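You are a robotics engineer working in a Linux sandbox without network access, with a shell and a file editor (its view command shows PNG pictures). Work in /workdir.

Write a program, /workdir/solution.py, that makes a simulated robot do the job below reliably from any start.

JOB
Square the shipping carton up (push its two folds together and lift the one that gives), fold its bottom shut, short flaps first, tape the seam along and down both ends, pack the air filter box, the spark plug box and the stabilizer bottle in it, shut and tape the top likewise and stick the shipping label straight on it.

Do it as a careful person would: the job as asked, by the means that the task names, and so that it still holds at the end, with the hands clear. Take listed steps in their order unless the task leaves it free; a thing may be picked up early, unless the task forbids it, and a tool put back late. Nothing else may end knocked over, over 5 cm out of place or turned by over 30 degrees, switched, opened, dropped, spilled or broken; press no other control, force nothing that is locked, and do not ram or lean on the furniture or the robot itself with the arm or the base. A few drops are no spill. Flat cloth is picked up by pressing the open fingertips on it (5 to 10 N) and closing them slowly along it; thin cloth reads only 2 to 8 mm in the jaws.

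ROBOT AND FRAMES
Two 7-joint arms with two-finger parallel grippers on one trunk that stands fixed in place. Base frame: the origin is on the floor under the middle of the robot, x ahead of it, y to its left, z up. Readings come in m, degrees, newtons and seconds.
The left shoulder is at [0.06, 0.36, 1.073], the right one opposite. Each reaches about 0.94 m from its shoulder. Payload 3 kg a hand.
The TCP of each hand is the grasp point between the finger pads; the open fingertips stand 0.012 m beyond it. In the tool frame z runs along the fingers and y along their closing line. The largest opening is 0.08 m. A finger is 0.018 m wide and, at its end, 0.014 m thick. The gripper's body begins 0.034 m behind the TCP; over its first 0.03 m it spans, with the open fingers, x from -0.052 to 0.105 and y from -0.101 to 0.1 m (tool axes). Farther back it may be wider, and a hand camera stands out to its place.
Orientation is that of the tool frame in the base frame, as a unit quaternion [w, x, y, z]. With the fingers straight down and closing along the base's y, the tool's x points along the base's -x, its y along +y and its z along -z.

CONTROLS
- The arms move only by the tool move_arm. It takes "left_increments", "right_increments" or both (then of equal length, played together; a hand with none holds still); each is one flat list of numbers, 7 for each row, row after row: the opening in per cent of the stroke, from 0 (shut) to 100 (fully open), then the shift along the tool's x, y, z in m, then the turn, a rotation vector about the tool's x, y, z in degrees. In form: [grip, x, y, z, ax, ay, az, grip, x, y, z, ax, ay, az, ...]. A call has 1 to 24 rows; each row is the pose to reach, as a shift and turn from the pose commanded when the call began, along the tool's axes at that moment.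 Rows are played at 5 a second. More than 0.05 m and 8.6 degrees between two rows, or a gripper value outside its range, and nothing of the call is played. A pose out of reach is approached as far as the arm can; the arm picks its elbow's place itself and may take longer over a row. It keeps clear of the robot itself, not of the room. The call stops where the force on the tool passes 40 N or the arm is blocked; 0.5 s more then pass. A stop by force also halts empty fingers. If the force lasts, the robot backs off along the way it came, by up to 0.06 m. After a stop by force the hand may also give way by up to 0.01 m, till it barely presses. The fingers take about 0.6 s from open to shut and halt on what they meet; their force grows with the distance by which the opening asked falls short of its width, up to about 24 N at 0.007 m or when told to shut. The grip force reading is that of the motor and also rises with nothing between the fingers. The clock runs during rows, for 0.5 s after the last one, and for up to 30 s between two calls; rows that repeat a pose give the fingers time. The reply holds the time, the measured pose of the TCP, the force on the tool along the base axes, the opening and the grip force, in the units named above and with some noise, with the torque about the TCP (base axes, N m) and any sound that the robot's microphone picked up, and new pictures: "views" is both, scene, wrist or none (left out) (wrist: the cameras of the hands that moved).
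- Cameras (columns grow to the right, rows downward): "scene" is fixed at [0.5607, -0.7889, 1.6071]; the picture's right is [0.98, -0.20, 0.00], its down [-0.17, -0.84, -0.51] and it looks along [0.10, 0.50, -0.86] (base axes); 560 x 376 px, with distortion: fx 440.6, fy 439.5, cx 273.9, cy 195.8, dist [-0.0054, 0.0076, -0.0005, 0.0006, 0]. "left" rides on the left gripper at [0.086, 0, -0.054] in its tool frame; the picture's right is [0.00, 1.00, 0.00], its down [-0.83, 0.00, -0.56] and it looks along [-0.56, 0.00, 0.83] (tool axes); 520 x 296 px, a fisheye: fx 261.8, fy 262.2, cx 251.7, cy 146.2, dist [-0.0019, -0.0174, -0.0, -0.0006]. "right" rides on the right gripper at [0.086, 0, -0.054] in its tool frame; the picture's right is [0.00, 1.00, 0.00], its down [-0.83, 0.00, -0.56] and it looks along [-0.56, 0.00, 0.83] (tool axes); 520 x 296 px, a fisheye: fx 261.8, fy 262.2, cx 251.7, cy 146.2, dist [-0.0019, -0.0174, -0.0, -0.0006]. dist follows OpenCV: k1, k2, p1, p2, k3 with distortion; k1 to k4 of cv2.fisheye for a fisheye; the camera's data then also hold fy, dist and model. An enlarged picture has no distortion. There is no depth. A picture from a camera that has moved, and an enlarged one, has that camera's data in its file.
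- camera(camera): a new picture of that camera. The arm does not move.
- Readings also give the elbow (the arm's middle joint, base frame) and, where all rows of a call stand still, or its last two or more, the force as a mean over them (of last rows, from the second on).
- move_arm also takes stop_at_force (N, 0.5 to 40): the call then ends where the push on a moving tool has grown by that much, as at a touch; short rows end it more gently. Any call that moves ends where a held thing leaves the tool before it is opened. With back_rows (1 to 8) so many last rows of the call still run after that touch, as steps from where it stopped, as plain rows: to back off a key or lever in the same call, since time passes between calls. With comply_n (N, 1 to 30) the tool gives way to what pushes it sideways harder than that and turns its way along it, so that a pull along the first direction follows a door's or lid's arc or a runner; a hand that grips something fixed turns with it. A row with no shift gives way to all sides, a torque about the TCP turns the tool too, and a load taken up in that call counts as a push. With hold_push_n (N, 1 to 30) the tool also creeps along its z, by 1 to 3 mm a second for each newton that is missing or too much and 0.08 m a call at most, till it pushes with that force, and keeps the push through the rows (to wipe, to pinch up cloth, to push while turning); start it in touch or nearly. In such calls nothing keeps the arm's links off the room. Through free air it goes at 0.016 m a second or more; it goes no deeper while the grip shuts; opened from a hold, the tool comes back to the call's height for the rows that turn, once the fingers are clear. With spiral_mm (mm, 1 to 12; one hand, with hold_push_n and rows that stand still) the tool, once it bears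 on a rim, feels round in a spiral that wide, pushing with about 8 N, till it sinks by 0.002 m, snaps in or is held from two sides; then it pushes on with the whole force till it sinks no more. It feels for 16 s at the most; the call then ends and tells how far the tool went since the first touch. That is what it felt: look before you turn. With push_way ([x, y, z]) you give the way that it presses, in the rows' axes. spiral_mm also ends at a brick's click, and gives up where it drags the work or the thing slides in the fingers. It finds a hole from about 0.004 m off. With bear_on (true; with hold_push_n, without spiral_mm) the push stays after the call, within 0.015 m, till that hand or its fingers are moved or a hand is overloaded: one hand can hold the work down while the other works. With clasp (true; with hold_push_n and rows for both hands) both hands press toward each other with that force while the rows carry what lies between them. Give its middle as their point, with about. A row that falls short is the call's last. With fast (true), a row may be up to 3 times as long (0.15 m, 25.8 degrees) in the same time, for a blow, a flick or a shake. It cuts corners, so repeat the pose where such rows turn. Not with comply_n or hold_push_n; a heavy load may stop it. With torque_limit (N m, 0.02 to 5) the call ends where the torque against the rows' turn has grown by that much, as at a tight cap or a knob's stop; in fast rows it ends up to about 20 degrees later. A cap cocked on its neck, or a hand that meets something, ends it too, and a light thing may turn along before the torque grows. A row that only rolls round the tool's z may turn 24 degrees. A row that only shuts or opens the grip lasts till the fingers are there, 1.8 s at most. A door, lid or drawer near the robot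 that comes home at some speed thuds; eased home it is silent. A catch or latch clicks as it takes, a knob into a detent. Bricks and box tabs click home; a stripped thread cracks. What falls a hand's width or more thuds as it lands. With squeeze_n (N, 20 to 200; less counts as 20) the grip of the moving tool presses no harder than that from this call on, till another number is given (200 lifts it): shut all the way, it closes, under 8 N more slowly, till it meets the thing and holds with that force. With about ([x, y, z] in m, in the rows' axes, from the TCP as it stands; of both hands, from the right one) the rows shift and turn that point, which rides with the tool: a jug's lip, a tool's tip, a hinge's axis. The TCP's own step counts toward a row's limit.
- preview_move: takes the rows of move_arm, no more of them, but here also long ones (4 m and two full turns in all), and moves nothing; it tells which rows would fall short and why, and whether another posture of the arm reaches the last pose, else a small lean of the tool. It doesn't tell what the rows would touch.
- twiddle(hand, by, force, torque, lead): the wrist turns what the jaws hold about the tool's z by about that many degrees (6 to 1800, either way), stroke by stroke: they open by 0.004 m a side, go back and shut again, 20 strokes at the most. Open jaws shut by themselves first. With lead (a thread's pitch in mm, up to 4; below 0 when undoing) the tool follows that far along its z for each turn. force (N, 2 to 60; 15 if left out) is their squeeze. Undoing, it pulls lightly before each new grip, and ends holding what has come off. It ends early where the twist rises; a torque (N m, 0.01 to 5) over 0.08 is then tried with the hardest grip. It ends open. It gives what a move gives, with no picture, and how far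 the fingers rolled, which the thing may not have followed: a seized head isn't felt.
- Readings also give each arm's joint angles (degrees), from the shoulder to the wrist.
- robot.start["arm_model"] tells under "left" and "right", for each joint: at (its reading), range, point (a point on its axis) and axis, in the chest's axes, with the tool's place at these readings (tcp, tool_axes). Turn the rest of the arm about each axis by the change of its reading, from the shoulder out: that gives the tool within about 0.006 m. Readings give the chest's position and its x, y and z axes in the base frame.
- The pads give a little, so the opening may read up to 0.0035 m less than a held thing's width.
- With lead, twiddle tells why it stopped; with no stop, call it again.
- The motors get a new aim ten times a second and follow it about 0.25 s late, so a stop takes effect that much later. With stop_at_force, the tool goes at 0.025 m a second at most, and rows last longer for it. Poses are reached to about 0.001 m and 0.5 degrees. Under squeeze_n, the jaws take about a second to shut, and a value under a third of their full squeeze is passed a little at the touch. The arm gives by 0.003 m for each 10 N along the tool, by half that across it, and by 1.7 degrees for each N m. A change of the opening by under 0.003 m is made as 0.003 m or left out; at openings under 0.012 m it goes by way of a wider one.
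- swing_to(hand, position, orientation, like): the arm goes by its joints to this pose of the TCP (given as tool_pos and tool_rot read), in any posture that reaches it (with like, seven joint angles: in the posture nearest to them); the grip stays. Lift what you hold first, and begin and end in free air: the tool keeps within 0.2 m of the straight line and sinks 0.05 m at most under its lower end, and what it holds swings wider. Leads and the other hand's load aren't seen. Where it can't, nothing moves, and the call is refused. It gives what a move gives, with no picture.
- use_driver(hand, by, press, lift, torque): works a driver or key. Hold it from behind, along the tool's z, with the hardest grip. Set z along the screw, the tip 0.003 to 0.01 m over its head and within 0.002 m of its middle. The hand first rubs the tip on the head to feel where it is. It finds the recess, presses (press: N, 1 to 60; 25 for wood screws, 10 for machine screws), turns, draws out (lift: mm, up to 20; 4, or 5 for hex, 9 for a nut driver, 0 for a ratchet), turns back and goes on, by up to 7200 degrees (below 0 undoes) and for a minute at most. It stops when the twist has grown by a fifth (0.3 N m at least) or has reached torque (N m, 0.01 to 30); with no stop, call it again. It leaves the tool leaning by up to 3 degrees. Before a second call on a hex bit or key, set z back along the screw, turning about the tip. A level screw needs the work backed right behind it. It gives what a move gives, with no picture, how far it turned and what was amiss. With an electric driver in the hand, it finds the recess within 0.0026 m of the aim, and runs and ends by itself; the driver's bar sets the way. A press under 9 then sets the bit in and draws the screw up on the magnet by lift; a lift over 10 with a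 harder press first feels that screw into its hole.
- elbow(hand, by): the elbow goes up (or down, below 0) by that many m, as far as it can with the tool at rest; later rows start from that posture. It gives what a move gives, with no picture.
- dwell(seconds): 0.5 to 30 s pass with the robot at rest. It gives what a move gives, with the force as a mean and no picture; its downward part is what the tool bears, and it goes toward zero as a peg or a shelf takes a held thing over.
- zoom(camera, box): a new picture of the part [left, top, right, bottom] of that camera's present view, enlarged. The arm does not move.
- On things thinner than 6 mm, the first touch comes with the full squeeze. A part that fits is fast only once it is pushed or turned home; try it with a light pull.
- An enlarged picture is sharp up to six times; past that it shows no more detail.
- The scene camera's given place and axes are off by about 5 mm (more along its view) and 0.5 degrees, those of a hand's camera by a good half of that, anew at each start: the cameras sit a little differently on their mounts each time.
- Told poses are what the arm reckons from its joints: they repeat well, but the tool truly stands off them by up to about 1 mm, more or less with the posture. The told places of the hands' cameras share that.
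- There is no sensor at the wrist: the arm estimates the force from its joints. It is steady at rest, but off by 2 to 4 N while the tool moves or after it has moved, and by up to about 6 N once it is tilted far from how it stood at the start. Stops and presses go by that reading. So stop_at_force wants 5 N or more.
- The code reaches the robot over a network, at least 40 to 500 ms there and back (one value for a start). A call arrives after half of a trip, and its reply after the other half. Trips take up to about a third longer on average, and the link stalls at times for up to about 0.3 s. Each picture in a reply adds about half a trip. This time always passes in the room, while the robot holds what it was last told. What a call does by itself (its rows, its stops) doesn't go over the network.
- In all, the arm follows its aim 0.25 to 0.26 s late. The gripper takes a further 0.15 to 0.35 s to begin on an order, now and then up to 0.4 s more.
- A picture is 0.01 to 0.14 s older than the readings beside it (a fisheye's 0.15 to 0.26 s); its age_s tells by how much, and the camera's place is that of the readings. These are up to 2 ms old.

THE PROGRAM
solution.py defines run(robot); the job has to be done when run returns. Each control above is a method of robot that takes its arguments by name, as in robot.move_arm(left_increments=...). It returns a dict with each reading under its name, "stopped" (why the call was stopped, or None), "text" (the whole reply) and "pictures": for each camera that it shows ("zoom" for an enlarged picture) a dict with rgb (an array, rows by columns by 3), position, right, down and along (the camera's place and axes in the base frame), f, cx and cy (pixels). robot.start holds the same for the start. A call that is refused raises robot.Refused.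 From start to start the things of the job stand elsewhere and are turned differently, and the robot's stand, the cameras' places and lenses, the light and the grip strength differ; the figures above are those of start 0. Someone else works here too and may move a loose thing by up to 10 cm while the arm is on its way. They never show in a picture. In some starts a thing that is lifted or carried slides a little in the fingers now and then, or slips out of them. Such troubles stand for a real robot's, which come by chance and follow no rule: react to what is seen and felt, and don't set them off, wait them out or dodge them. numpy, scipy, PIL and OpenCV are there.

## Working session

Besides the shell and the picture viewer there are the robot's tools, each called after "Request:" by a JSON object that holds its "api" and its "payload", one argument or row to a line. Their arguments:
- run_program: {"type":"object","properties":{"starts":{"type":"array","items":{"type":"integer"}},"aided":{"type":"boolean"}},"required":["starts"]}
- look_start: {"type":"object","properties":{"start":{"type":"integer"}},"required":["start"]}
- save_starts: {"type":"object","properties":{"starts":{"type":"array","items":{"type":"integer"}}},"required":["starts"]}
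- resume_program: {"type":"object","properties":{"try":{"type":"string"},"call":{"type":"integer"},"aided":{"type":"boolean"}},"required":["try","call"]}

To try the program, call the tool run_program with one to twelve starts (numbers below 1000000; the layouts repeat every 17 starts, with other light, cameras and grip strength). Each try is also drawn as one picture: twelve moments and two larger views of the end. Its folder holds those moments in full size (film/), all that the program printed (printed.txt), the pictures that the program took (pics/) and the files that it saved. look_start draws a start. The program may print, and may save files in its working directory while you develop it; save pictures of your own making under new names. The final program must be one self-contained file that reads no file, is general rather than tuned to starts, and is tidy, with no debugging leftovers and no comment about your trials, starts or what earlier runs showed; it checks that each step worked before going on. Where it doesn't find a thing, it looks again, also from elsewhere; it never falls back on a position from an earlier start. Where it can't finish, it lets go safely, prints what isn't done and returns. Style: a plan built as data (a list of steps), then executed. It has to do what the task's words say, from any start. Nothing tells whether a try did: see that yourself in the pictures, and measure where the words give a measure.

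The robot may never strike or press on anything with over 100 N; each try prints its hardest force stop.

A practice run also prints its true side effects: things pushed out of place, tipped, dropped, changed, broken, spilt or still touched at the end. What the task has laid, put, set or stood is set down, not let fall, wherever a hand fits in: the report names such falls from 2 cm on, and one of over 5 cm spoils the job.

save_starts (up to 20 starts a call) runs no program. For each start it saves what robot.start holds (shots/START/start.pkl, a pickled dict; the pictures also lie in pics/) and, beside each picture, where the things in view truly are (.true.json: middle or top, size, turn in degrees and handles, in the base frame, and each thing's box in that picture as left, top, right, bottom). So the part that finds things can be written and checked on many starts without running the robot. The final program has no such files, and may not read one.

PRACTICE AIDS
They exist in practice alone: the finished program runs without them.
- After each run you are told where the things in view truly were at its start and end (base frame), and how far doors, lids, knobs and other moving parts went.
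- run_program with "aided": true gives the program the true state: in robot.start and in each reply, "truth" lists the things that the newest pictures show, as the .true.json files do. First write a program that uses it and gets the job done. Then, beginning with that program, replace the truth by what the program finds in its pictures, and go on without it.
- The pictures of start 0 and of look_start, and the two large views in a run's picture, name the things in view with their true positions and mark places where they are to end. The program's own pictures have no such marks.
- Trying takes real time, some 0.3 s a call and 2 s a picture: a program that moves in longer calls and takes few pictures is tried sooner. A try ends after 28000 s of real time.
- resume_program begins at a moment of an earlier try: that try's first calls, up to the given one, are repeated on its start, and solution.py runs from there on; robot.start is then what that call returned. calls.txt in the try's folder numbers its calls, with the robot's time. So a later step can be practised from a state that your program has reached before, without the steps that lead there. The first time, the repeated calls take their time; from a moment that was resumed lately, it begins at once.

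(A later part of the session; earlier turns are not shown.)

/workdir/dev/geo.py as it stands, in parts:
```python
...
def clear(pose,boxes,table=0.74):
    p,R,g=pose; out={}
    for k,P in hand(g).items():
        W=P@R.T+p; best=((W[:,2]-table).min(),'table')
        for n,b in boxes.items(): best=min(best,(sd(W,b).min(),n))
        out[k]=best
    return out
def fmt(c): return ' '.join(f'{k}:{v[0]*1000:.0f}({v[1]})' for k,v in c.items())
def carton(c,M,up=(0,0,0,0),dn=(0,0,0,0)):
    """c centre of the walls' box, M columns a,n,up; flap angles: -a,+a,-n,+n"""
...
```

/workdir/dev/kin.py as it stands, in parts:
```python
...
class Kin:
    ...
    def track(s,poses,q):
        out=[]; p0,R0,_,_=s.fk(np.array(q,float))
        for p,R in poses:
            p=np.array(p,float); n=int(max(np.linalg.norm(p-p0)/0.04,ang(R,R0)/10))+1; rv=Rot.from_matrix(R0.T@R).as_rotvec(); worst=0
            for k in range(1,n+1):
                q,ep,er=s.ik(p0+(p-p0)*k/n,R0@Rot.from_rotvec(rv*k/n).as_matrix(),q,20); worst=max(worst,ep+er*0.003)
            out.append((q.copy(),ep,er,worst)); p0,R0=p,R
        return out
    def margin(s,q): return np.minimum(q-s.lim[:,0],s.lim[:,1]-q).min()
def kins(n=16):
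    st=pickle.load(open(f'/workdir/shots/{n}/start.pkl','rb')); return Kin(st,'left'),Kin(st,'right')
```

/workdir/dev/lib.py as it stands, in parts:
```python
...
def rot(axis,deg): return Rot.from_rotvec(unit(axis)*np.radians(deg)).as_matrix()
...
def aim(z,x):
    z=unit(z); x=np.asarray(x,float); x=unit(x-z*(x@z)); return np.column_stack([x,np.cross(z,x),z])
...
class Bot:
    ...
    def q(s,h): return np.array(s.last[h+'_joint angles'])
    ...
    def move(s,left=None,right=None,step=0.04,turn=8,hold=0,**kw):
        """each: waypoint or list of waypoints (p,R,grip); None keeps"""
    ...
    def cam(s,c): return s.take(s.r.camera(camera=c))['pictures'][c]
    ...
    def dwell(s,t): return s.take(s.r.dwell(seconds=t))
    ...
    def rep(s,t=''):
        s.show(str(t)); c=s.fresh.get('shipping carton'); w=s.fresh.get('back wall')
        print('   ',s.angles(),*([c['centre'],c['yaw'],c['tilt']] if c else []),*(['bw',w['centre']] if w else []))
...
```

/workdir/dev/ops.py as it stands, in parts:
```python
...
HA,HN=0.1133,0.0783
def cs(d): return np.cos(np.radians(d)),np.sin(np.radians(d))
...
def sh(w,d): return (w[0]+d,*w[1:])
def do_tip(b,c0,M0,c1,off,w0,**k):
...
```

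```bash
cd /workdir; cat > solution.py <<'E'
import sys,time; sys.path.insert(0,'/workdir/dev')
from ops import *
def run(robot):
    b=Bot(robot); b.grip={'left':60,'right':60}
    a=rot(Z,-92)@X; n=np.cross(Z,a); c=np.array([0.655,-0.260,0.815]); M0=np.column_stack([a,Z,-n])
    b.move(left=([0.62,-0.02,1.03],aim([0,-1,-1],Z)),right=([0.64,-0.48,1.05],aim([0,1,-1],Z)))
    do_tip(b,c,M0,c,np.array([0,0.02,0]),-48,p=13)
E
```

```text
(no output)
```

Request:
{"api": "resume_program", "payload": {
  "try": "017_start14",
  "call": 28,
  "aided": true
}}

```text
start 14: the program ran to its end; ended at 68 s after 7 calls; force stops 0; side effects: none; picture: runs/026_start14/film.png
truly, at the start (base frame, m): shipping carton middle [0.665, -0.193, 0.742], turned -93.0 degrees; air filter box middle [0.626, 0.103, 0.756], turned 55.0 degrees; shipping carton inside top [0.62, -0.191, 0.818], turned -93.0 degrees; spark plug box middle [0.751, 0.049, 0.753], turned 20.0 degrees; stabilizer bottle middle [0.834, 0.151, 0.779], turned 73.0 degrees; shipping label middle [0.865, 0.033, 0.815], turned -108.0 degrees; shipping carton back bottom flap middle [0.568, -0.338, 0.751], turned to 0.0 degrees (shut 90.0, open 0.0); shipping carton front bottom flap middle [0.576, -0.189, 0.742], turned to 0.0 degrees (shut 90.0, open 0.0); shipping carton left bottom flap middle [0.581, -0.154, 0.748], turned to 0.0 degrees (shut 90.0, open 0.0); shipping carton back wall middle [0.657, -0.343, 0.751], turned to 178.0 degrees (shut 90.0, open 0.0); shipping carton right bottom flap middle [0.571, -0.374, 0.744], turned to -0.0 degrees (shut 90.0, open 0.0); shipping carton left wall middle [0.666, -0.158, 0.748], turned to 2.0 degrees (shut 90.0, open 0.0); shipping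 carton right wall middle [0.655, -0.378, 0.744], turned to 2.0 degrees (shut 90.0, open 0.0); shipping carton back top flap middle [0.746, -0.347, 0.751], turned to 0.0 degrees (shut 90.0, open 0.0); shipping carton front top flap middle [0.753, -0.198, 0.742], turned to 0.0 degrees (shut 90.0, open 0.0); shipping carton left top flap middle [0.751, -0.162, 0.748], turned to 0.0 degrees (shut 90.0, open 0.0)
truly, at the end (base frame, m): shipping carton middle [0.58, -0.258, 0.866], turned -92.0 degrees; shipping carton inside top [0.656, -0.261, 0.911], turned -92.0 degrees; spark plug box middle [0.751, 0.049, 0.753], turned 20.0 degrees; stabilizer bottle middle [0.834, 0.151, 0.779], turned 73.0 degrees; shipping label middle [0.865, 0.033, 0.815], turned -108.0 degrees; shipping carton right bottom flap middle [0.652, -0.372, 0.951], turned to -0.0 degrees (shut 90.0, open 0.0); shipping carton left bottom flap middle [0.661, -0.148, 0.951], turned to 0.0 degrees (shut 90.0, open 0.0); shipping carton right wall middle [0.653, -0.372, 0.866], turned to 90.4 degrees (shut 90.0, open 0.0); shipping carton left wall middle [0.661, -0.148, 0.866], turned to 90.4 degrees (shut 90.0, open 0.0); shipping carton back bottom flap middle [0.733, -0.262, 0.955], turned to 0.1 degrees (shut 90.0, open 0.0); shipping carton front bottom flap middle [0.58, -0.258, 0.955], turned to 0.1 degrees (shut 90.0, open 0.0); shipping carton back wall middle [0.733, -0.262, 0.866], turned to 89.6 degrees (shut 90.0, open 0.0); shipping carton right top flap middle [0.652, -0.372, 0.782], turned to -0.0 degrees (shut 90.0, open 0.0); shipping carton left top flap middle [0.661, -0.148, 0.782], turned to 0.0 degrees (shut 90.0, open 0.0); shipping carton back top flap middle [0.733, -0.262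, 0.778], turned to 0.1 degrees (shut 90.0, open 0.0); shipping carton front top flap middle [0.58, -0.258, 0.778], turned to 0.2 degrees (shut 90.0, open 0.0)
truly, parts that move: shipping carton back bottom flap turns from 90 (shut) to 0 (open) degrees: 0 at the start, 0 to 0.1 on the way, 0.1 at the end; shipping carton front bottom flap turns from 90 (shut) to 0 (open) degrees: 0 at the start, 0 to 0.1 on the way, 0.1 at the end; shipping carton left bottom flap turns from 90 (shut) to 0 (open) degrees: 0 at the start, 0 to 0 on the way, 0 at the end; shipping carton back wall turns from 90 (shut) to 0 (open) degrees: 178 at the start, 89.2 to 178 on the way, 89.6 at the end; shipping carton right bottom flap turns from 90 (shut) to 0 (open) degrees: -0 at the start, -0 to -0 on the way, -0 at the end; shipping carton left wall turns from 90 (shut) to 0 (open) degrees: 2 at the start, 2 to 90.8 on the way, 90.4 at the end; shipping carton right wall turns from 90 (shut) to 0 (open) degrees: 2 at the start, 2 to 90.8 on the way, 90.4 at the end; shipping carton back top flap turns from 90 (shut) to 0 (open) degrees: 0 at the start, 0 to 0.1 on the way, 0.1 at the end
pre t=55.2 | l [ 0.6647 -0.1169  0.8344] e0/0 F[1.7 2.5 1.6] g40.0 | r [ 0.6551 -0.404   0.834 ] e1/0 F[1.5 0.2 2.1] g40.0
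clasp t=56.9 | l [ 0.6653 -0.133   0.8343] e4/0 F[ 3.2 10.4  2.5] g40.0 | r [ 0.6558 -0.3879  0.8342] e5/0 F[ 1.4 -7.5  3.3] g40.2
    bbf=0 btf=0 bw=90 fbf=0 ftf=0 lbf=0 ltf=0 lw=90 rbf=-0 rtf=-0 rw=90 bw [0.656, -0.26, 0.895]
lift t=58.4 | l [ 0.6662 -0.1325  0.8448] e5/0 F[2.4 9.7 0.3] g40.0 | r [ 0.6559 -0.3878  0.846 ] e4/0 F[ 0.7 -7.7  1.4] g40.2
    bbf=0 btf=0 bw=90 fbf=0 ftf=0 lbf=0 ltf=0 lw=90 rbf=-0 rtf=-0 rw=90 bw [0.656, -0.259, 0.907]
half t=61.5 | l [ 0.6748 -0.1333  0.9028] e4/0 F[ 0.7  9.6 -0.9] g40.0 | r [ 0.6651 -0.3883  0.9038] e5/0 F[ 0.5 -6.8  1.8] g40.0
    bbf=0 btf=0 bw=89 fbf=0 ftf=0 lbf=0 ltf=0 lw=91 rbf=-0 rtf=-0 rw=91 bw [0.707, -0.261, 0.952]
down t=65.7 | l [ 0.6774 -0.1334  0.8627] e5/0 F[2.4 9.8 4.6] g40.0 | r [ 0.6678 -0.3884  0.8623] e5/0 F[ 1.2 -7.4  2.5] g40.0
    bbf=0 btf=0 bw=89 fbf=0 ftf=0 lbf=0 ltf=0 lw=91 rbf=-0 rtf=-0 rw=91 bw [0.734, -0.262, 0.867]
free t=68.3 | l [ 0.6762 -0.0976  1.012 ] e1/0 F[1.6 2.6 0.7] g40.0 | r [ 0.6652 -0.4235  1.0119] e0/0 F[1.6 0.1 2. ] g40.0
    bbf=0 btf=0 bw=90 fbf=0 ftf=0 lbf=0 ltf=0 lw=90 rbf=-0 rtf=-0 rw=90 [0.58, -0.258, 0.866] -92.0 90 bw [0.733, -0.262, 0.866]
```

View /workdir/runs/026_start14/film.png

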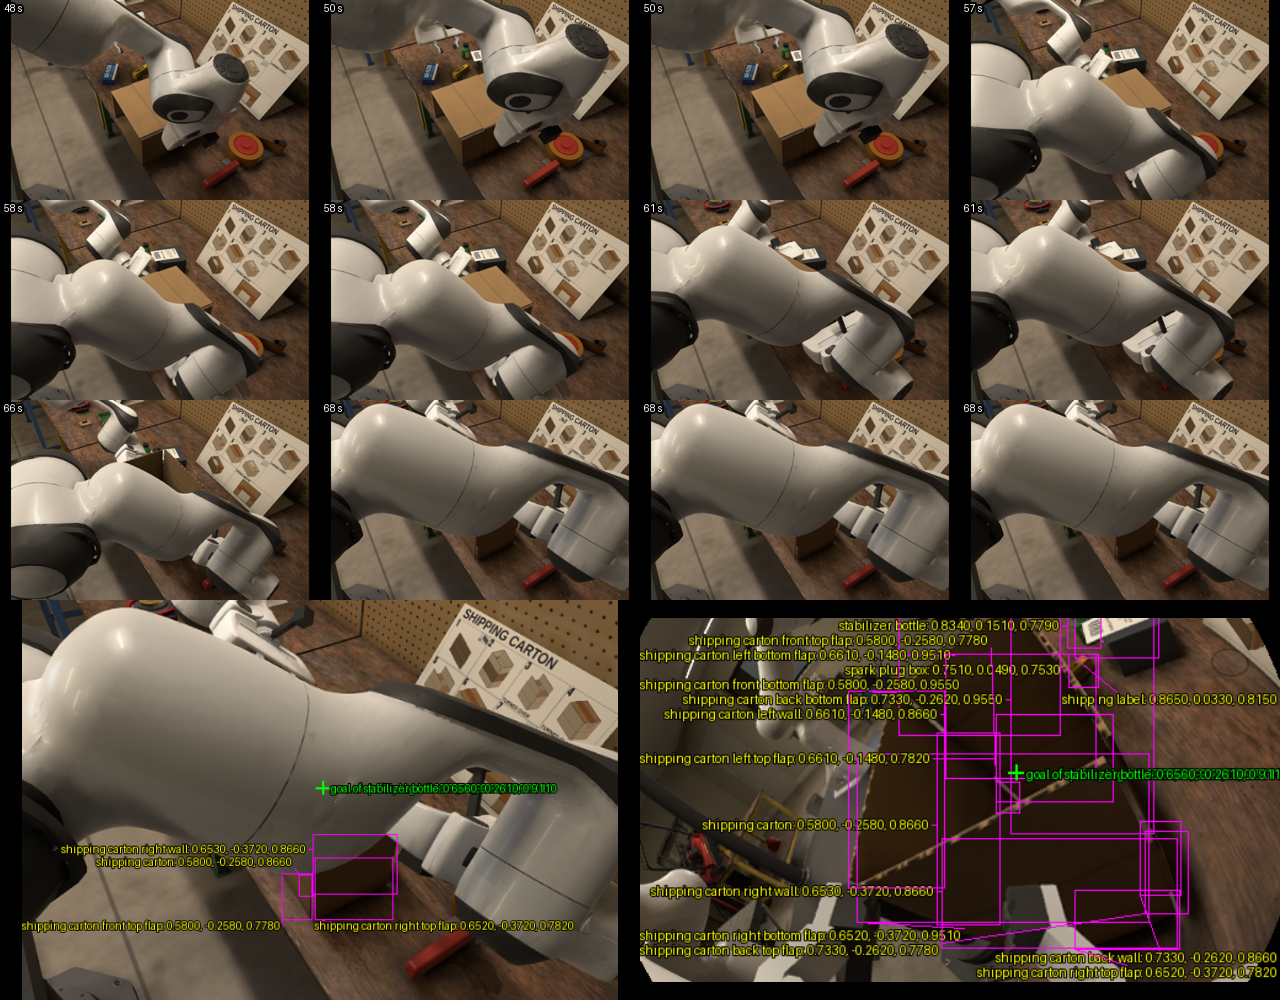

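```bash
cd /workdir; cat runs/026_start14/calls.txt | tail -9
```

```text
27 47.8 s move_arm
28 50.3 s move_arm
29 52.0 s move_arm
30 55.2 s move_arm
31 56.9 s move_arm
32 58.4 s move_arm
33 61.5 s move_arm
34 65.7 s move_arm
35 68.3 s move_arm
```

```bash
cd /workdir; cat >> dev/ops.py <<'E'
def tipbox(g,side):
    return np.array([(x,side*(g*0.0004+y),z) for x in(-.009,.009) for y in(0,.014) for z in(0.0123,0.0)])
def touch(R,pts,P,m):
    """TCP so that the lowest of pts along m lies at P (mean of the ties)"""
    W=pts@R.T; h=W@m; w=np.exp(-(h-h.min())/0.001); q=(W*w[:,None]).sum(0)/w.sum(); q=q+m*(h.min()-q@m)
    return P-q
def short_path(c,a,s,ths,rs,lams,dn=0.0,g=100,xs=-1):
    o=s*a; n=np.cross(Z,a); H=c+0.11*o+0.0445*Z+dn*n; W=[]
    for th,r,lam in zip(ths,rs,lams):
        d=Z*cs(th)[0]-o*cs(th)[1]; m=o*cs(th)[0]+Z*cs(th)[1]
        R=aim(-(Z*cs(lam)[0]+o*cs(lam)[1]),xs*n); side=np.sign(R[:,1]@-o)
        W.append((touch(R,tipbox(g,side),H+r*d+0.0033*m,m),R,g))
    return W
E
cat > /tmp/t.py <<'E'
import sys; sys.path.insert(0,'/workdir/dev')
from ops import *
from geo import *
from kin import *
KL,KR=kins(14)
a=rot(Z,-92)@X; n=np.cross(Z,a); c=np.array([0.656,-0.260,0.866]); M=np.column_stack([a,n,Z])
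ths=[-10,0,20,40,60,80,100,120,135]
for rs,lams,dn in[(np.interp(ths,[0,60,135],[.062,.055,.04]),np.interp(ths,[0,135],[40,35]),-0.02),(np.interp(ths,[0,60,135],[.062,.05,.035]),np.interp(ths,[0,135],[45,40]),-0.02),(np.interp(ths,[0,60,135],[.062,.05,.04]),np.interp(ths,[0,135],[45,25]),-0.025)]:
  print()
  for s,K in((1,KR),(-1,KL)):
    W=short_path(c,a,s,ths,rs,lams,dn)
    tr=K.track([(w[0],w[1]) for w in W],K.q0)
    print(s,'worst',max(t[3] for t in tr[1:]).round(4),'margin',min(K.margin(t[0]) for t in tr).round(1),tr[0][0].round(0),tr[-1][0].round(0))
    if s==1:
      for th,w in zip(ths,W): print('  ',th,w[0],fmt(clear(w,carton(c,M,up=(0,max(th,0),0,0)))))
E
python /tmp/t.py
```

```text
1 worst 0.0 margin 56.6 [-11.  20.  -7. 112.  44.  68. -41.] [ -6.  25.  -4. 117.  47.  54. -41.]
   -10 [ 0.63   -0.4325  0.9457] tip:11(U1) finger:22(U1) body:40(U1) box:58(U1) cam:91(U1) wrist:119(U1)
   0 [ 0.6303 -0.4218  0.9472] tip:-0(U1) finger:12(U1) body:34(U1) box:49(U1) cam:82(U1) wrist:111(U1)
   20 [ 0.631  -0.4015  0.9431] tip:-0(U1) finger:16(U1) body:37(U1) box:54(U3) cam:66(U2) wrist:100(U2)
   40 [ 0.6316 -0.3843  0.9331] tip:0(U1) finger:18(U1) body:37(U2) box:45(U3) cam:49(U2) wrist:80(U2)
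   60 [ 0.6324 -0.364   0.9252] tip:0(U1) finger:19(U1) body:33(U2) box:43(U3) cam:30(U2) wrist:59(U2)
   80 [ 0.6325 -0.3589  0.9083] tip:0(U1) finger:20(U1) body:23(U1) box:31(U1) cam:26(U2) wrist:46(U2)
   100 [ 0.6324 -0.3619  0.8918] tip:0(U1) finger:18(U1) body:12(U1) box:21(U1) cam:27(U2) wrist:41(U2)
   120 [ 0.6321 -0.37    0.8786] tip:0(U1) finger:15(U1) body:7(wa1) box:15(wa1) cam:33(U2) wrist:46(U2)
   135 [ 0.6319 -0.3775  0.8708] tip:-0(U1) finger:11(U1) body:4(wa1) box:12(wa1) cam:39(wn-1) wrist:52(U2)
-1 worst 0.0 margin 51.8 [13. 36. 24. 97. 38. 35. -1.] [23. 47. 19. 88. 31. 31.  7.]

1 worst 0.0 margin 57.9 [-12.  22.  -7. 111.  48.  72. -44.] [ -7.  27.  -5. 115.  51.  59. -45.]
   -10 [ 0.63   -0.4301  0.9415] tip:11(U1) finger:24(U1) body:42(U1) box:60(U1) cam:93(U1) wrist:121(U1)
   0 [ 0.6304 -0.4194  0.943 ] tip:-0(U1) finger:13(U1) body:35(U1) box:50(U1) cam:83(U1) wrist:112(U1)
   20 [ 0.6311 -0.3997  0.9373] tip:0(U1) finger:16(U1) body:38(U1) box:55(U1) cam:68(U2) wrist:101(U2)
   40 [ 0.6317 -0.3831  0.9275] tip:-0(U1) finger:18(U1) body:37(U2) box:46(U3) cam:52(U2) wrist:81(U2)
   60 [ 0.6323 -0.3658  0.9199] tip:0(U1) finger:20(U1) body:34(U2) box:43(U3) cam:36(U2) wrist:63(U2)
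   80 [ 0.6324 -0.3625  0.9041] tip:0(U1) finger:20(U1) body:22(U1) box:30(U1) cam:32(U2) wrist:53(U2)
   100 [ 0.6323 -0.3655  0.8893] tip:0(U1) finger:18(U1) body:13(wa1) box:22(wa1) cam:34(U2) wrist:52(U2)
   120 [ 0.632  -0.3729  0.8776] tip:-0(U1) finger:14(U1) body:9(wa1) box:18(wa1) cam:40(U2) wrist:57(U2)
   135 [ 0.6319 -0.3785  0.8696] tip:-0(U1) finger:10(U1) body:7(wa1) box:15(wa1) cam:43(wn-1) wrist:61(U2)
-1 worst 0.0 margin 51.5 [11. 37. 26. 98. 46. 35. -8.] [21. 48. 21. 89. 39. 30. -1.]

1 worst 0.0 margin 53.9 [-12.  22.  -8. 112.  48.  72. -44.] [ -1.  22.  -7. 120.  39.  48. -34.]
   -10 [ 0.6251 -0.4299  0.9415] tip:11(U1) finger:24(U1) body:42(U1) box:60(U1) cam:95(U1) wrist:121(U1)
   0 [ 0.6254 -0.4192  0.943 ] tip:-0(U1) finger:13(U1) body:35(U1) box:50(U1) cam:85(U1) wrist:112(U1)
   20 [ 0.6261 -0.4006  0.9391] tip:-0(U1) finger:16(U1) body:37(U1) box:55(U1) cam:69(U2) wrist:99(U2)
   40 [ 0.6266 -0.386   0.9302] tip:-0(U1) finger:18(U1) body:32(U2) box:50(U3) cam:53(U2) wrist:79(U2)
   60 [ 0.6272 -0.3692  0.9234] tip:0(U1) finger:19(U1) body:29(U2) box:48(U3) cam:36(U2) wrist:59(U2)
   80 [ 0.6274 -0.3633  0.9104] tip:0(U1) finger:20(U1) body:27(U2) box:36(U1) cam:29(U2) wrist:44(U2)
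   100 [ 0.6273 -0.3653  0.8965] tip:0(U1) finger:19(U1) body:18(U1) box:26(U1) cam:29(U2) wrist:35(U2)
   120 [ 0.6271 -0.3722  0.885 ] tip:-0(U1) finger:17(U1) body:11(U1) box:19(U1) cam:31(U2) wrist:32(U2)
   135 [ 0.6268 -0.3798  0.8787] tip:-0(U1) finger:14(U1) body:9(wa1) box:16(wa1) cam:35(U2) wrist:34(U2)
-1 worst 0.0 margin 54.1 [11. 36. 26. 99. 47. 34. -9.] [31. 45.  9. 86. 24. 37. 17.]
```

```bash
cd /workdir; cat > solution.py <<'E'
import sys,time; sys.path.insert(0,'/workdir/dev')
from ops import *
def run(robot):
    b=Bot(robot); b.grip={'left':50,'right':50}
    a=rot(Z,-92)@X; n=np.cross(Z,a); c=np.array([0.656,-0.260,0.866])
    ths=np.array([-10,0,10,20,30,40,50,60,70,80,90,100,110,120,130])
    W=short_path(c,a,1,ths,np.interp(ths,[0,60,135],[.062,.05,.04]),np.interp(ths,[0,135],[45,25]),-0.025)
    b.move(left=([0.62,0.0,1.08],aim([0,-1,-1],Z)),right=sh(W[0],0.04*a+0.08*Z))
    b.move(right=W[0],hold=1,views='wrist'); b.rep('pre')
    for k in(3,5,7,10):
        b.move(right=W[max(0,k-3):k+1] if k==10 else W[k-2:k+1],step=0.01,hold=2,views='wrist'); b.rep(ths[k])
    b.move(right=[sh(W[10],0.04*Z+0.03*a),sh(W[0],0.03*Z)],step=0.02,hold=2,views='wrist'); b.rep('free')
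    b.move(right=W[3:11],step=0.01,hold=0)
    for k in(11,12,13,14):
        b.move(right=W[k],step=0.01,hold=2,views='wrist'); b.rep(ths[k])
    b.move(right=[sh(W[10],0.04*Z+0.03*a),sh(W[0],0.03*Z)],step=0.02,hold=2,views='wrist'); b.rep('free')
    b.dwell(5); b.cam('right'); b.rep('later')
E
```

```text
(no output)
```

Request:
{"api": "resume_program", "payload": {
  "try": "026_start14",
  "call": 35,
  "aided": true
}}

```text
start 14: the program ran to its end; ended at 99 s after 15 calls; force stops 0; side effects: none; picture: runs/027_start14/film.png
truly, at the start (base frame, m): shipping carton middle [0.665, -0.193, 0.742], turned -93.0 degrees; air filter box middle [0.626, 0.103, 0.756], turned 55.0 degrees; shipping carton inside top [0.62, -0.191, 0.818], turned -93.0 degrees; spark plug box middle [0.751, 0.049, 0.753], turned 20.0 degrees; stabilizer bottle middle [0.834, 0.151, 0.779], turned 73.0 degrees; shipping label middle [0.865, 0.033, 0.815], turned -108.0 degrees; shipping carton back bottom flap middle [0.568, -0.338, 0.751], turned to 0.0 degrees (shut 90.0, open 0.0); shipping carton front bottom flap middle [0.576, -0.189, 0.742], turned to 0.0 degrees (shut 90.0, open 0.0); shipping carton left bottom flap middle [0.581, -0.154, 0.748], turned to 0.0 degrees (shut 90.0, open 0.0); shipping carton back wall middle [0.657, -0.343, 0.751], turned to 178.0 degrees (shut 90.0, open 0.0); shipping carton right bottom flap middle [0.571, -0.374, 0.744], turned to -0.0 degrees (shut 90.0, open 0.0); shipping carton left wall middle [0.666, -0.158, 0.748], turned to 2.0 degrees (shut 90.0, open 0.0); shipping carton right wall middle [0.655, -0.378, 0.744], turned to 2.0 degrees (shut 90.0, open 0.0); shipping carton back top flap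 middle [0.746, -0.347, 0.751], turned to 0.0 degrees (shut 90.0, open 0.0); shipping carton front top flap middle [0.753, -0.198, 0.742], turned to 0.0 degrees (shut 90.0, open 0.0); shipping carton left top flap middle [0.751, -0.162, 0.748], turned to 0.0 degrees (shut 90.0, open 0.0)
truly, at the end (base frame, m): shipping carton middle [0.588, -0.178, 0.866], turned -94.0 degrees; air filter box middle [0.626, 0.103, 0.756], turned 55.0 degrees; shipping carton inside top [0.665, -0.184, 0.911], turned -94.0 degrees; shipping label middle [0.865, 0.033, 0.815], turned -108.0 degrees; shipping carton right bottom flap middle [0.655, -0.302, 0.951], turned to 1.5 degrees (shut 90.0, open 0.0); shipping carton left bottom flap middle [0.673, -0.08, 0.951], turned to 0.0 degrees (shut 90.0, open 0.0); shipping carton right wall middle [0.655, -0.303, 0.866], turned to 83.5 degrees (shut 90.0, open 0.0); shipping carton front bottom flap middle [0.589, -0.178, 0.955], turned to 0.1 degrees (shut 90.0, open 0.0); shipping carton right top flap middle [0.655, -0.303, 0.782], turned to -0.0 degrees (shut 90.0, open 0.0); shipping carton left wall middle [0.673, -0.08, 0.866], turned to 83.5 degrees (shut 90.0, open 0.0); shipping carton back bottom flap middle [0.739, -0.206, 0.955], turned to 0.1 degrees (shut 90.0, open 0.0); shipping carton back wall middle [0.739, -0.206, 0.866], turned to 96.5 degrees (shut 90.0, open 0.0); red tape gun middle [0.797, -0.508, 0.769], turned 1.0 degrees; shipping carton left top flap middle [0.673, -0.08, 0.782], turned to 0.0 degrees (shut 90.0, open 0.0); shipping carton back top flap middle [0.739, -0.206, 0.778], turned to 0.1 degrees (shut 90.0, open 0.0); shipping carton front top flap middle [0.589, -0.178, 0.778], turned to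 0.2 degrees (shut 90.0, open 0.0)
truly, parts that move: shipping carton back bottom flap turns from 90 (shut) to 0 (open) degrees: 0 at the start, 0 to 0.1 on the way, 0.1 at the end; shipping carton front bottom flap turns from 90 (shut) to 0 (open) degrees: 0 at the start, 0 to 0.1 on the way, 0.1 at the end; shipping carton left bottom flap turns from 90 (shut) to 0 (open) degrees: 0 at the start, 0 to 0 on the way, 0 at the end; shipping carton back wall turns from 90 (shut) to 0 (open) degrees: 178 at the start, 89.2 to 178 on the way, 96.5 at the end; shipping carton right bottom flap turns from 90 (shut) to 0 (open) degrees: -0 at the start, -0 to 1.7 on the way, 1.5 at the end; shipping carton left wall turns from 90 (shut) to 0 (open) degrees: 2 at the start, 2 to 90.8 on the way, 83.5 at the end; shipping carton right wall turns from 90 (shut) to 0 (open) degrees: 2 at the start, 2 to 90.8 on the way, 83.5 at the end; shipping carton back top flap turns from 90 (shut) to 0 (open) degrees: 0 at the start, 0 to 0.1 on the way, 0.1 at the end
 | l [0.6213 0.0006 1.0801] e1/0 F[ 0.9  1.6 -0.7] g40.0 | r [ 0.6266 -0.3859  0.93  ] e0/0 F[0.5 0.5 1.4] g80.0
    bbf=0 btf=0 bw=96 fbf=0 ftf=0 lbf=0 ltf=0 lw=84 rbf=1 rtf=-0 rw=84 [0.584, -0.215, 0.866] -93.0 90 bw [0.736, -0.237, 0.866]
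60 t=78.7 | l [0.6213 0.0006 1.0801] e1/0 F[ 1.4  1.7 -0.1] g40.0 | r [ 0.6273 -0.3694  0.9233] e0/0 F[0.4 0.3 0.8] g80.0
    bbf=0 btf=0 bw=96 fbf=0 ftf=0 lbf=0 ltf=0 lw=84 rbf=1 rtf=-0 rw=84 [0.586, -0.196, 0.866] -94.0 90 bw [0.737, -0.221, 0.866]
90 t=80.5 | l [0.6213 0.0005 1.0801] e1/0 F[ 1.6  1.4 -0.8] g40.0 | r [ 0.6276 -0.3632  0.903 ] e1/0 F[0.5 0.  1.4] g80.0
    bbf=0 btf=0 bw=96 fbf=0 ftf=0 lbf=0 ltf=0 lw=84 rbf=2 rtf=-0 rw=84 [0.588, -0.179, 0.866] -94.0 90 bw [0.739, -0.206, 0.866]
free t=82.7 | l [0.6213 0.0004 1.0801] e1/0 F[0.7 1.3 0.1] g40.0 | r [ 0.6254 -0.4299  0.9716] e0/0 F[0.3 0.9 0.6] g80.0
    bbf=0 btf=0 bw=96 fbf=0 ftf=0 lbf=0 ltf=0 lw=84 rbf=2 rtf=-0 rw=84 [0.588, -0.179, 0.866] -94.0 90 bw [0.739, -0.206, 0.866]
100 t=86.8 | l [0.621  0.0004 1.0805] e1/0 F[0.2 1.  1. ] g40.0 | r [ 0.6277 -0.3655  0.8963] e1/0 F[0.6 0.5 0.8] g80.0
    bbf=0 btf=0 bw=96 fbf=0 ftf=0 lbf=0 ltf=0 lw=84 rbf=2 rtf=-0 rw=84 [0.588, -0.178, 0.866] -94.0 90 bw [0.739, -0.206, 0.866]
110 t=88.0 | l [0.6211 0.0004 1.0805] e1/0 F[0.2 1.  1. ] g40.0 | r [ 0.6278 -0.3682  0.8905] e1/0 F[0.3 0.7 0.8] g80.0
    bbf=0 btf=0 bw=96 fbf=0 ftf=0 lbf=0 ltf=0 lw=84 rbf=2 rtf=-0 rw=84 [0.588, -0.178, 0.866] -94.0 90 bw [0.739, -0.206, 0.866]
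120 t=89.2 | l [0.6211 0.0005 1.0805] e1/0 F[0.7 1.2 0.9] g40.0 | r [ 0.6275 -0.3722  0.8846] e1/0 F[-0.1  0.8  0.3] g80.0
    bbf=0 btf=0 bw=96 fbf=0 ftf=0 lbf=0 ltf=0 lw=84 rbf=2 rtf=-0 rw=84 [0.588, -0.178, 0.866] -94.0 90 bw [0.739, -0.206, 0.866]
130 t=90.4 | l [0.6211 0.0005 1.0805] e1/0 F[1.  1.2 0.4] g40.0 | r [ 0.6275 -0.3772  0.8806] e1/0 F[0.5 1.3 0.7] g80.0
    bbf=0 btf=0 bw=96 fbf=0 ftf=0 lbf=0 ltf=0 lw=84 rbf=2 rtf=-0 rw=84 [0.588, -0.178, 0.866] -94.0 90 bw [0.739, -0.206, 0.866]
free t=92.8 | l [0.6211 0.0004 1.0805] e1/0 F[ 1.7  1.3 -0.1] g40.0 | r [ 0.6258 -0.4303  0.9716] e1/0 F[1.6 0.5 1.4] g80.0
    bbf=0 btf=0 bw=96 fbf=0 ftf=0 lbf=0 ltf=0 lw=84 rbf=2 rtf=-0 rw=84 [0.588, -0.178, 0.866] -94.0 90 bw [0.739, -0.206, 0.866]
later t=98.4 | l [0.6211 0.0005 1.0805] e1/0 F[ 1.6  1.4 -0.1] g40.0 | r [ 0.6258 -0.4302  0.9716] e1/0 F[1.7 0.7 1.5] g80.0
    bbf=0 btf=0 bw=96 fbf=0 ftf=0 lbf=0 ltf=0 lw=84 rbf=2 rtf=-0 rw=84 [0.588, -0.178, 0.866] -94.0 90 bw [0.739, -0.206, 0.866]
```

```bash
cd /workdir; cat > solution.py <<'E'
import sys,time; sys.path.insert(0,'/workdir/dev')
from ops import *
def run(robot):
    b=Bot(robot); b.grip={'left':50,'right':50}
    a=rot(Z,-92)@X; n=np.cross(Z,a); c=np.array([0.656,-0.260,0.866])
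    ths=np.array([-10,0,10,20,30,40,50,60,70,80,90,100,110,120,130])
    L,R=[short_path(c,a,s,ths,np.interp(ths,[0,60,135],[.062,.05,.04]),np.interp(ths,[0,135],[45,25]),-0.015) for s in(-1,1)]
    def both(f,**k): b.move(left=f(L,-1),right=f(R,1),**k)
    both(lambda W,s:[sh(W[0],s*0.04*a+0.08*Z),W[0]],hold=1,views='wrist'); b.rep('pre')
    for k0,k in((1,4),(5,7),(8,10)):
        both(lambda W,s:W[k0:k+1],step=0.01,hold=2,views='wrist'); b.rep(ths[k])
    both(lambda W,s:[sh(W[10],0.04*Z+s*0.03*a),sh(W[0],0.03*Z)],step=0.02,hold=2,views='wrist'); b.rep('free')
    both(lambda W,s:W[3:11],step=0.01)
    for k in(12,13,14):
        both(lambda W,s:W[k],step=0.01,hold=2,views='wrist'); b.rep(ths[k])
    both(lambda W,s:[sh(W[10],0.04*Z+s*0.03*a),sh(W[0],0.03*Z)],step=0.02,hold=2,views='wrist'); b.rep('free')
    b.dwell(5); b.cam('right'); b.rep('later')
E
```

```text
(no output)
```

Request:
{"api": "resume_program", "payload": {
  "try": "026_start14",
  "call": 35,
  "aided": true
}}

```text
start 14: the program ran to its end; ended at 96 s after 12 calls; force stops 0; side effects: none; picture: runs/028_start14/film.png
truly, at the start (base frame, m): shipping carton middle [0.665, -0.193, 0.742], turned -93.0 degrees; air filter box middle [0.626, 0.103, 0.756], turned 55.0 degrees; shipping carton inside top [0.62, -0.191, 0.818], turned -93.0 degrees; spark plug box middle [0.751, 0.049, 0.753], turned 20.0 degrees; stabilizer bottle middle [0.834, 0.151, 0.779], turned 73.0 degrees; shipping label middle [0.865, 0.033, 0.815], turned -108.0 degrees; shipping carton back bottom flap middle [0.568, -0.338, 0.751], turned to 0.0 degrees (shut 90.0, open 0.0); shipping carton front bottom flap middle [0.576, -0.189, 0.742], turned to 0.0 degrees (shut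 90.0, open 0.0); shipping carton left bottom flap middle [0.581, -0.154, 0.748], turned to 0.0 degrees (shut 90.0, open 0.0); shipping carton back wall middle [0.657, -0.343, 0.751], turned to 178.0 degrees (shut 90.0, open 0.0); shipping carton right bottom flap middle [0.571, -0.374, 0.744], turned to -0.0 degrees (shut 90.0, open 0.0); shipping carton left wall middle [0.666, -0.158, 0.748], turned to 2.0 degrees (shut 90.0, open 0.0); shipping carton right wall middle [0.655, -0.378, 0.744], turned to 2.0 degrees (shut 90.0, open 0.0); shipping carton back top flap middle [0.746, -0.347, 0.751], turned to 0.0 degrees (shut 90.0, open 0.0); shipping carton front top flap middle [0.753, -0.198, 0.742], turned to 0.0 degrees (shut 90.0, open 0.0); shipping carton left top flap middle [0.751, -0.162, 0.748], turned to 0.0 degrees (shut 90.0, open 0.0)
truly, at the end (base frame, m): shipping carton middle [0.579, -0.255, 0.866], turned -91.0 degrees; air filter box middle [0.626, 0.103, 0.756], turned 55.0 degrees; shipping carton inside top [0.656, -0.257, 0.911], turned -91.0 degrees; spark plug box middle [0.751, 0.049, 0.753], turned 20.0 degrees; stabilizer bottle middle [0.834, 0.151, 0.779], turned 73.0 degrees; shipping label middle [0.865, 0.033, 0.815], turned -108.0 degrees; shipping carton left bottom flap middle [0.657, -0.182, 0.929], turned to 65.7 degrees (shut 90.0, open 0.0); shipping carton right bottom flap middle [0.655, -0.336, 0.928], turned to 66.5 degrees (shut 90.0, open 0.0); shipping carton left wall middle [0.659, -0.147, 0.866], turned to 88.5 degrees (shut 90.0, open 0.0); shipping carton right wall middle [0.653, -0.371, 0.866], turned to 88.5 degrees (shut 90.0, open 0.0); shipping carton front bottom flap middle [0.579, -0.255, 0.955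], turned to 0.1 degrees (shut 90.0, open 0.0); shipping carton back bottom flap middle [0.733, -0.263, 0.955], turned to 0.1 degrees (shut 90.0, open 0.0); shipping carton left top flap middle [0.659, -0.147, 0.782], turned to 0.0 degrees (shut 90.0, open 0.0); shipping carton right top flap middle [0.653, -0.371, 0.782], turned to -0.0 degrees (shut 90.0, open 0.0); shipping carton back wall middle [0.733, -0.263, 0.866], turned to 91.5 degrees (shut 90.0, open 0.0); shipping carton front top flap middle [0.58, -0.255, 0.778], turned to 1.0 degrees (shut 90.0, open 0.0)
truly, parts that move: shipping carton back bottom flap turns from 90 (shut) to 0 (open) degrees: 0 at the start, 0 to 0.1 on the way, 0.1 at the end; shipping carton front bottom flap turns from 90 (shut) to 0 (open) degrees: 0 at the start, 0 to 0.1 on the way, 0.1 at the end; shipping carton left bottom flap turns from 90 (shut) to 0 (open) degrees: 0 at the start, 0 to 125.7 on the way, 65.7 at the end; shipping carton back wall turns from 90 (shut) to 0 (open) degrees: 178 at the start, 89.6 to 178 on the way, 91.5 at the end; shipping carton right bottom flap turns from 90 (shut) to 0 (open) degrees: -0 at the start, -0 to 126.6 on the way, 66.5 at the end; shipping carton left wall turns from 90 (shut) to 0 (open) degrees: 2 at the start, 2 to 90.4 on the way, 88.5 at the end; shipping carton right wall turns from 90 (shut) to 0 (open) degrees: 2 at the start, 2 to 90.4 on the way, 88.5 at the end; shipping carton back top flap turns from 90 (shut) to 0 (open) degrees: 0 at the start, 0 to 0.2 on the way, 0.2 at the end
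pre t=73.2 | l [ 0.6478 -0.0891  0.9414] e1/0 F[1.1 1.1 0.7] g80.0 | r [ 0.6353 -0.4303  0.9413] e0/0 F[0.6 0.5 1.1] g80.0
    bbf=0 fbf=0 ftf=0 lbf=0 ltf=0 lw=90 rbf=-0 rtf=-0 rw=90 [0.58, -0.258, 0.866] -92.0 90
30 t=75.2 | l [ 0.6472 -0.1253  0.9382] e4/1 F[0.9 3.4 5.2] g80.0 | r [ 0.6368 -0.3942  0.9379] e3/1 F[ 1.  -1.9  5.2] g80.0
    bbf=0 fbf=0 ftf=0 lbf=29 ltf=0 lw=90 rbf=28 rtf=-0 rw=90 [0.58, -0.257, 0.866] -92.0 90
60 t=76.8 | l [ 0.6464 -0.1477  0.9255] e3/1 F[0.9 5.4 3.4] g79.6 | r [ 0.6376 -0.3715  0.9251] e3/0 F[ 0.9 -2.7  3.7] g80.0
    bbf=0 bw=90 fbf=0 ftf=0 lbf=59 ltf=0 lw=90 rbf=59 rtf=-0 rw=90 [0.58, -0.257, 0.866] -92.0 90 bw [0.734, -0.263, 0.866]
90 t=78.4 | l [ 0.6458 -0.1547  0.9059] e3/1 F[2.4 1.3 5.1] g80.0 | r [ 0.6383 -0.3641  0.9058] e3/0 F[-0.5  0.5  5.7] g80.0
    bbf=0 bw=90 fbf=0 ftf=0 lbf=88 ltf=0 lw=90 rbf=88 rtf=-0 rw=90 [0.58, -0.257, 0.866] -92.0 90 bw [0.734, -0.263, 0.866]
free t=80.7 | l [ 0.6475 -0.0885  0.972 ] e1/0 F[1.3 1.8 0.6] g80.0 | r [ 0.6356 -0.4307  0.9716] e1/0 F[1.3 0.9 1.1] g80.0
    bbf=0 fbf=0 ftf=1 lbf=44 ltf=0 lw=89 rbf=44 rtf=-0 rw=89 [0.58, -0.256, 0.866] -92.0 90
110 t=85.3 | l [ 0.6448 -0.1514  0.8924] e2/1 F[-0.6 -0.6  3.7] g80.0 | r [ 0.638  -0.3671  0.8914] e2/0 F[0.5 3.2 4. ] g80.0
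    bbf=0 bw=91 fbf=0 ftf=1 lbf=107 ltf=0 lw=89 rbf=109 rtf=-0 rw=89 [0.579, -0.256, 0.866] -91.0 90 bw [0.733, -0.263, 0.866]
120 t=86.5 | l [ 0.6447 -0.148   0.8868] e2/1 F[ 0.2 -1.7  3.1] g80.0 | r [ 0.6378 -0.3701  0.8861] e3/0 F[0.6 4.6 3.7] g80.0
    bbf=0 btf=0 bw=91 fbf=0 ftf=1 lbf=116 ltf=0 lw=89 rbf=117 rtf=-0 rw=89 [0.579, -0.256, 0.866] -91.0 90 bw [0.733, -0.263, 0.866]
130 t=87.7 | l [ 0.645  -0.1432  0.8822] e2/0 F[-0.2 -0.8  3.3] g80.0 | r [ 0.637  -0.3748  0.8811] e3/0 F[1.1 4.2 2.9] g80.0
    bbf=0 btf=0 bw=91 fbf=0 ftf=1 lbf=126 ltf=0 lw=89 rbf=127 rtf=-0 rw=89 [0.579, -0.256, 0.866] -92.0 90 bw [0.733, -0.263, 0.866]
free t=90.2 | l [ 0.6477 -0.0885  0.9719] e1/0 F[1.  1.7 1.5] g80.0 | r [ 0.6352 -0.43    0.9721] e1/0 F[0.5 1.  1. ] g80.0
    bbf=0 bw=92 fbf=0 ftf=1 lbf=66 ltf=0 lw=88 rbf=66 rtf=-0 rw=88 [0.579, -0.255, 0.866] -91.0 90 bw [0.733, -0.263, 0.866]
later t=95.8 | l [ 0.6478 -0.0885  0.9719] e1/0 F[1.1 1.7 1.5] g80.0 | r [ 0.6352 -0.43    0.9719] e1/0 F[0.5 0.8 1. ] g80.0
    bbf=0 bw=92 fbf=0 ftf=1 lbf=66 ltf=0 lw=88 rbf=66 rtf=-0 rw=88 [0.579, -0.255, 0.866] -91.0 90 bw [0.733, -0.263, 0.866]
```

```bash
cd /workdir; tail -3 runs/028_start14/calls.txt
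cat >> dev/ops.py <<'E'
def long_path(c,a,s,ths,rs,lams,da=0.0,g=100,xs=1):
    n=np.cross(Z,a); o=s*n; H=c+0.075*o+0.0505*Z+da*a; W=[]
    pts=np.vstack([tipbox(g,1),tipbox(g,-1)])
    for th,r,lam in zip(ths,rs,lams):
        d=Z*cs(th)[0]-o*cs(th)[1]; m=o*cs(th)[0]+Z*cs(th)[1]
        R=aim(-(Z*cs(lam)[0]+o*cs(lam)[1]),xs*o)
        W.append((touch(R,pts,H+r*d+0.0033*m,m),R,g))
    return W
def carry(c0,y0,c1,y1,p=13,sq=0.004,g=50,w=0,up=0.012,dz=0.0):
    L=[];R=[]; cp,sp=cs(p); K=[0,*np.linspace(0,1,8),1]
    for k,f in enumerate(K):
        a=rot(Z,y0+(y1-y0)*f)@X; n=np.cross(Z,a); P=c0+(c1-c0)*f+Z*(dz+(up if 0<k<len(K)-1 else 0)); ww=Z*cs(w)[0]+n*cs(w)[1]
        for s,W in((-1,L),(1,R)):
            M=aim(-s*a*cp-ww*sp,ww); W.append((P+s*a*(HA-sq)-M@np.array([0.009,0,0.0123]),M,g))
    return L,R
E
cat > /tmp/t.py <<'E'
import sys; sys.path.insert(0,'/workdir/dev')
from ops import *
from geo import *
from kin import *
KL,KR=kins(14)
def chk(K,W):
    tr=K.track([(w[0],w[1]) for w in W],K.q0); return f"{max(t[1]+t[2]*.003 for t in tr)*1000:4.0f}/{min(K.margin(t[0]) for t in tr):3.0f}"
ths=[-10,0,20,40,60,80,90]; ts=[-10,0,40,80,130]
print('pos yaw | short L R | long L R | carry L R')
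for cx,cy in[(.62,-.25),(.66,-.25),(.62,-.17),(.66,-.17),(.62,-.1)]:
  for yaw in(-135,-90,-60,-45,-30,0):
    a=rot(Z,yaw)@X; c=np.array([cx,cy,0.866]); sl=1 if yaw>-90 else -1
    S=[short_path(c,a,s,ts,np.interp(ts,[0,60,135],[.062,.05,.04]),np.interp(ts,[0,135],[45,25]),-0.015) for s in(-1,1)]
    G=[long_path(c,a,s,ths,np.interp(ths,[0,90],[.062,.045]),np.interp(ths,[0,90],[20,25]),xs=1) for s in(sl,-sl)]
    C=carry(c,yaw,c,yaw)
    print(cx,cy,yaw,'|',chk(KL,S[0]),chk(KR,S[1]),'|',chk(KL,G[0]),chk(KR,G[1]),'|',chk(KL,C[0][:1]),chk(KR,C[1][:1]))
E
python /tmp/t.py
```

```text
45 90.2 s move_arm
46 95.8 s dwell
47 95.8 s camera
pos yaw | short L R | long L R | carry L R
0.62 -0.25 -135 |   58/  9    0/ 17 |    0/ 54    0/ 70 |   98/ 10    0/ 25
0.62 -0.25 -90 |    0/ 59    0/ 50 |    0/ 46  127/  1 |    0/ 47    0/ 57
0.62 -0.25 -60 |    0/ 16    0/ 56 |   85/ 28    0/ 23 |    1/ 12    0/ 31
0.62 -0.25 -45 |    0/ 15    0/ 34 |   41/ 15    0/ 28 |   42/  1   43/  9
0.62 -0.25 -30 |    0/ 26   44/ 21 |    0/ 32    0/ 35 |   56/  1   98/ 11
0.62 -0.25 0 |   31/  1  103/ 25 |    0/ 48    0/ 51 |    0/ 48  158/ 17
0.66 -0.25 -135 |   96/ 12    0/ 24 |    0/ 49    0/ 63 |  142/  8    0/ 32
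0.66 -0.25 -90 |    0/ 54    0/ 58 |    0/ 42  152/  1 |    0/ 42    0/ 53
0.66 -0.25 -60 |    0/ 24    0/ 46 |  119/ 13    0/ 30 |    0/ 17   15/  6
0.66 -0.25 -45 |    0/ 17  250/  1 |   74/ 14    0/ 36 |   39/  1   83/ 10
0.66 -0.25 -30 |    0/ 26   87/  1 |   30/ 29    0/ 43 |   63/  1  137/ 16
0.66 -0.25 0 |   27/  1  142/ 19 |    0/ 40    0/ 60 |    0/ 45  197/ 21
0.62 -0.17 -135 |   29/ 11    0/ 18 |    0/ 55    0/ 70 |   72/ 11    0/ 23
0.62 -0.17 -90 |    0/ 59    0/ 48 |    0/ 47  157/  1 |    0/ 53    0/ 60
0.62 -0.17 -60 |    0/ 34    0/ 59 |   39/ 26    0/ 25 |    0/ 19    0/ 36
0.62 -0.17 -45 |    0/  9    0/ 41 |    0/ 33    0/ 29 |   26/  1   29/ 13
0.62 -0.17 -30 |    0/ 16   44/ 30 |    0/ 49    0/ 35 |   66/  1   92/ 10
0.62 -0.17 0 |    2/  1  112/ 23 |    0/ 59    0/ 52 |    0/ 51  172/ 24
0.66 -0.17 -135 |   68/ 14    0/ 25 |    0/ 59    0/ 62 |   97/  9    0/ 30
0.66 -0.17 -90 |    0/ 61    0/ 56 |    0/ 51  183/  1 |    0/ 49    0/ 56
0.66 -0.17 -60 |    0/ 36    0/ 50 |   70/ 22    0/ 32 |    0/ 22    0/ 21
0.66 -0.17 -45 |    0/ 12   22/ 22 |   31/ 17    0/ 36 |   21/  1   71/ 12
0.66 -0.17 -30 |    0/ 17   83/  1 |    0/ 40    0/ 43 |   69/  1  130/ 14
0.66 -0.17 0 |    2/  3  159/ 16 |    0/ 53    0/ 60 |    0/ 49  208/ 19
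0.62 -0.1 -135 |    6/ 26    0/ 22 |    0/ 50    0/ 68 |   43/ 10    0/ 23
0.62 -0.1 -90 |    0/ 55    0/ 49 |    0/ 47  188/  1 |    0/ 57    0/ 61
0.62 -0.1 -60 |    0/ 40    0/ 60 |    6/ 17    0/ 29 |    0/ 24    0/ 37
0.62 -0.1 -45 |    0/ 25    0/ 42 |    0/ 51    0/ 32 |    3/  1   22/ 13
0.62 -0.1 -30 |    0/  9   43/ 25 |    0/ 57    0/ 37 |   35/  1   94/  9
0.62 -0.1 0 |    1/  9  135/ 23 |    0/ 66    0/ 53 |    0/ 47  185/ 21
```

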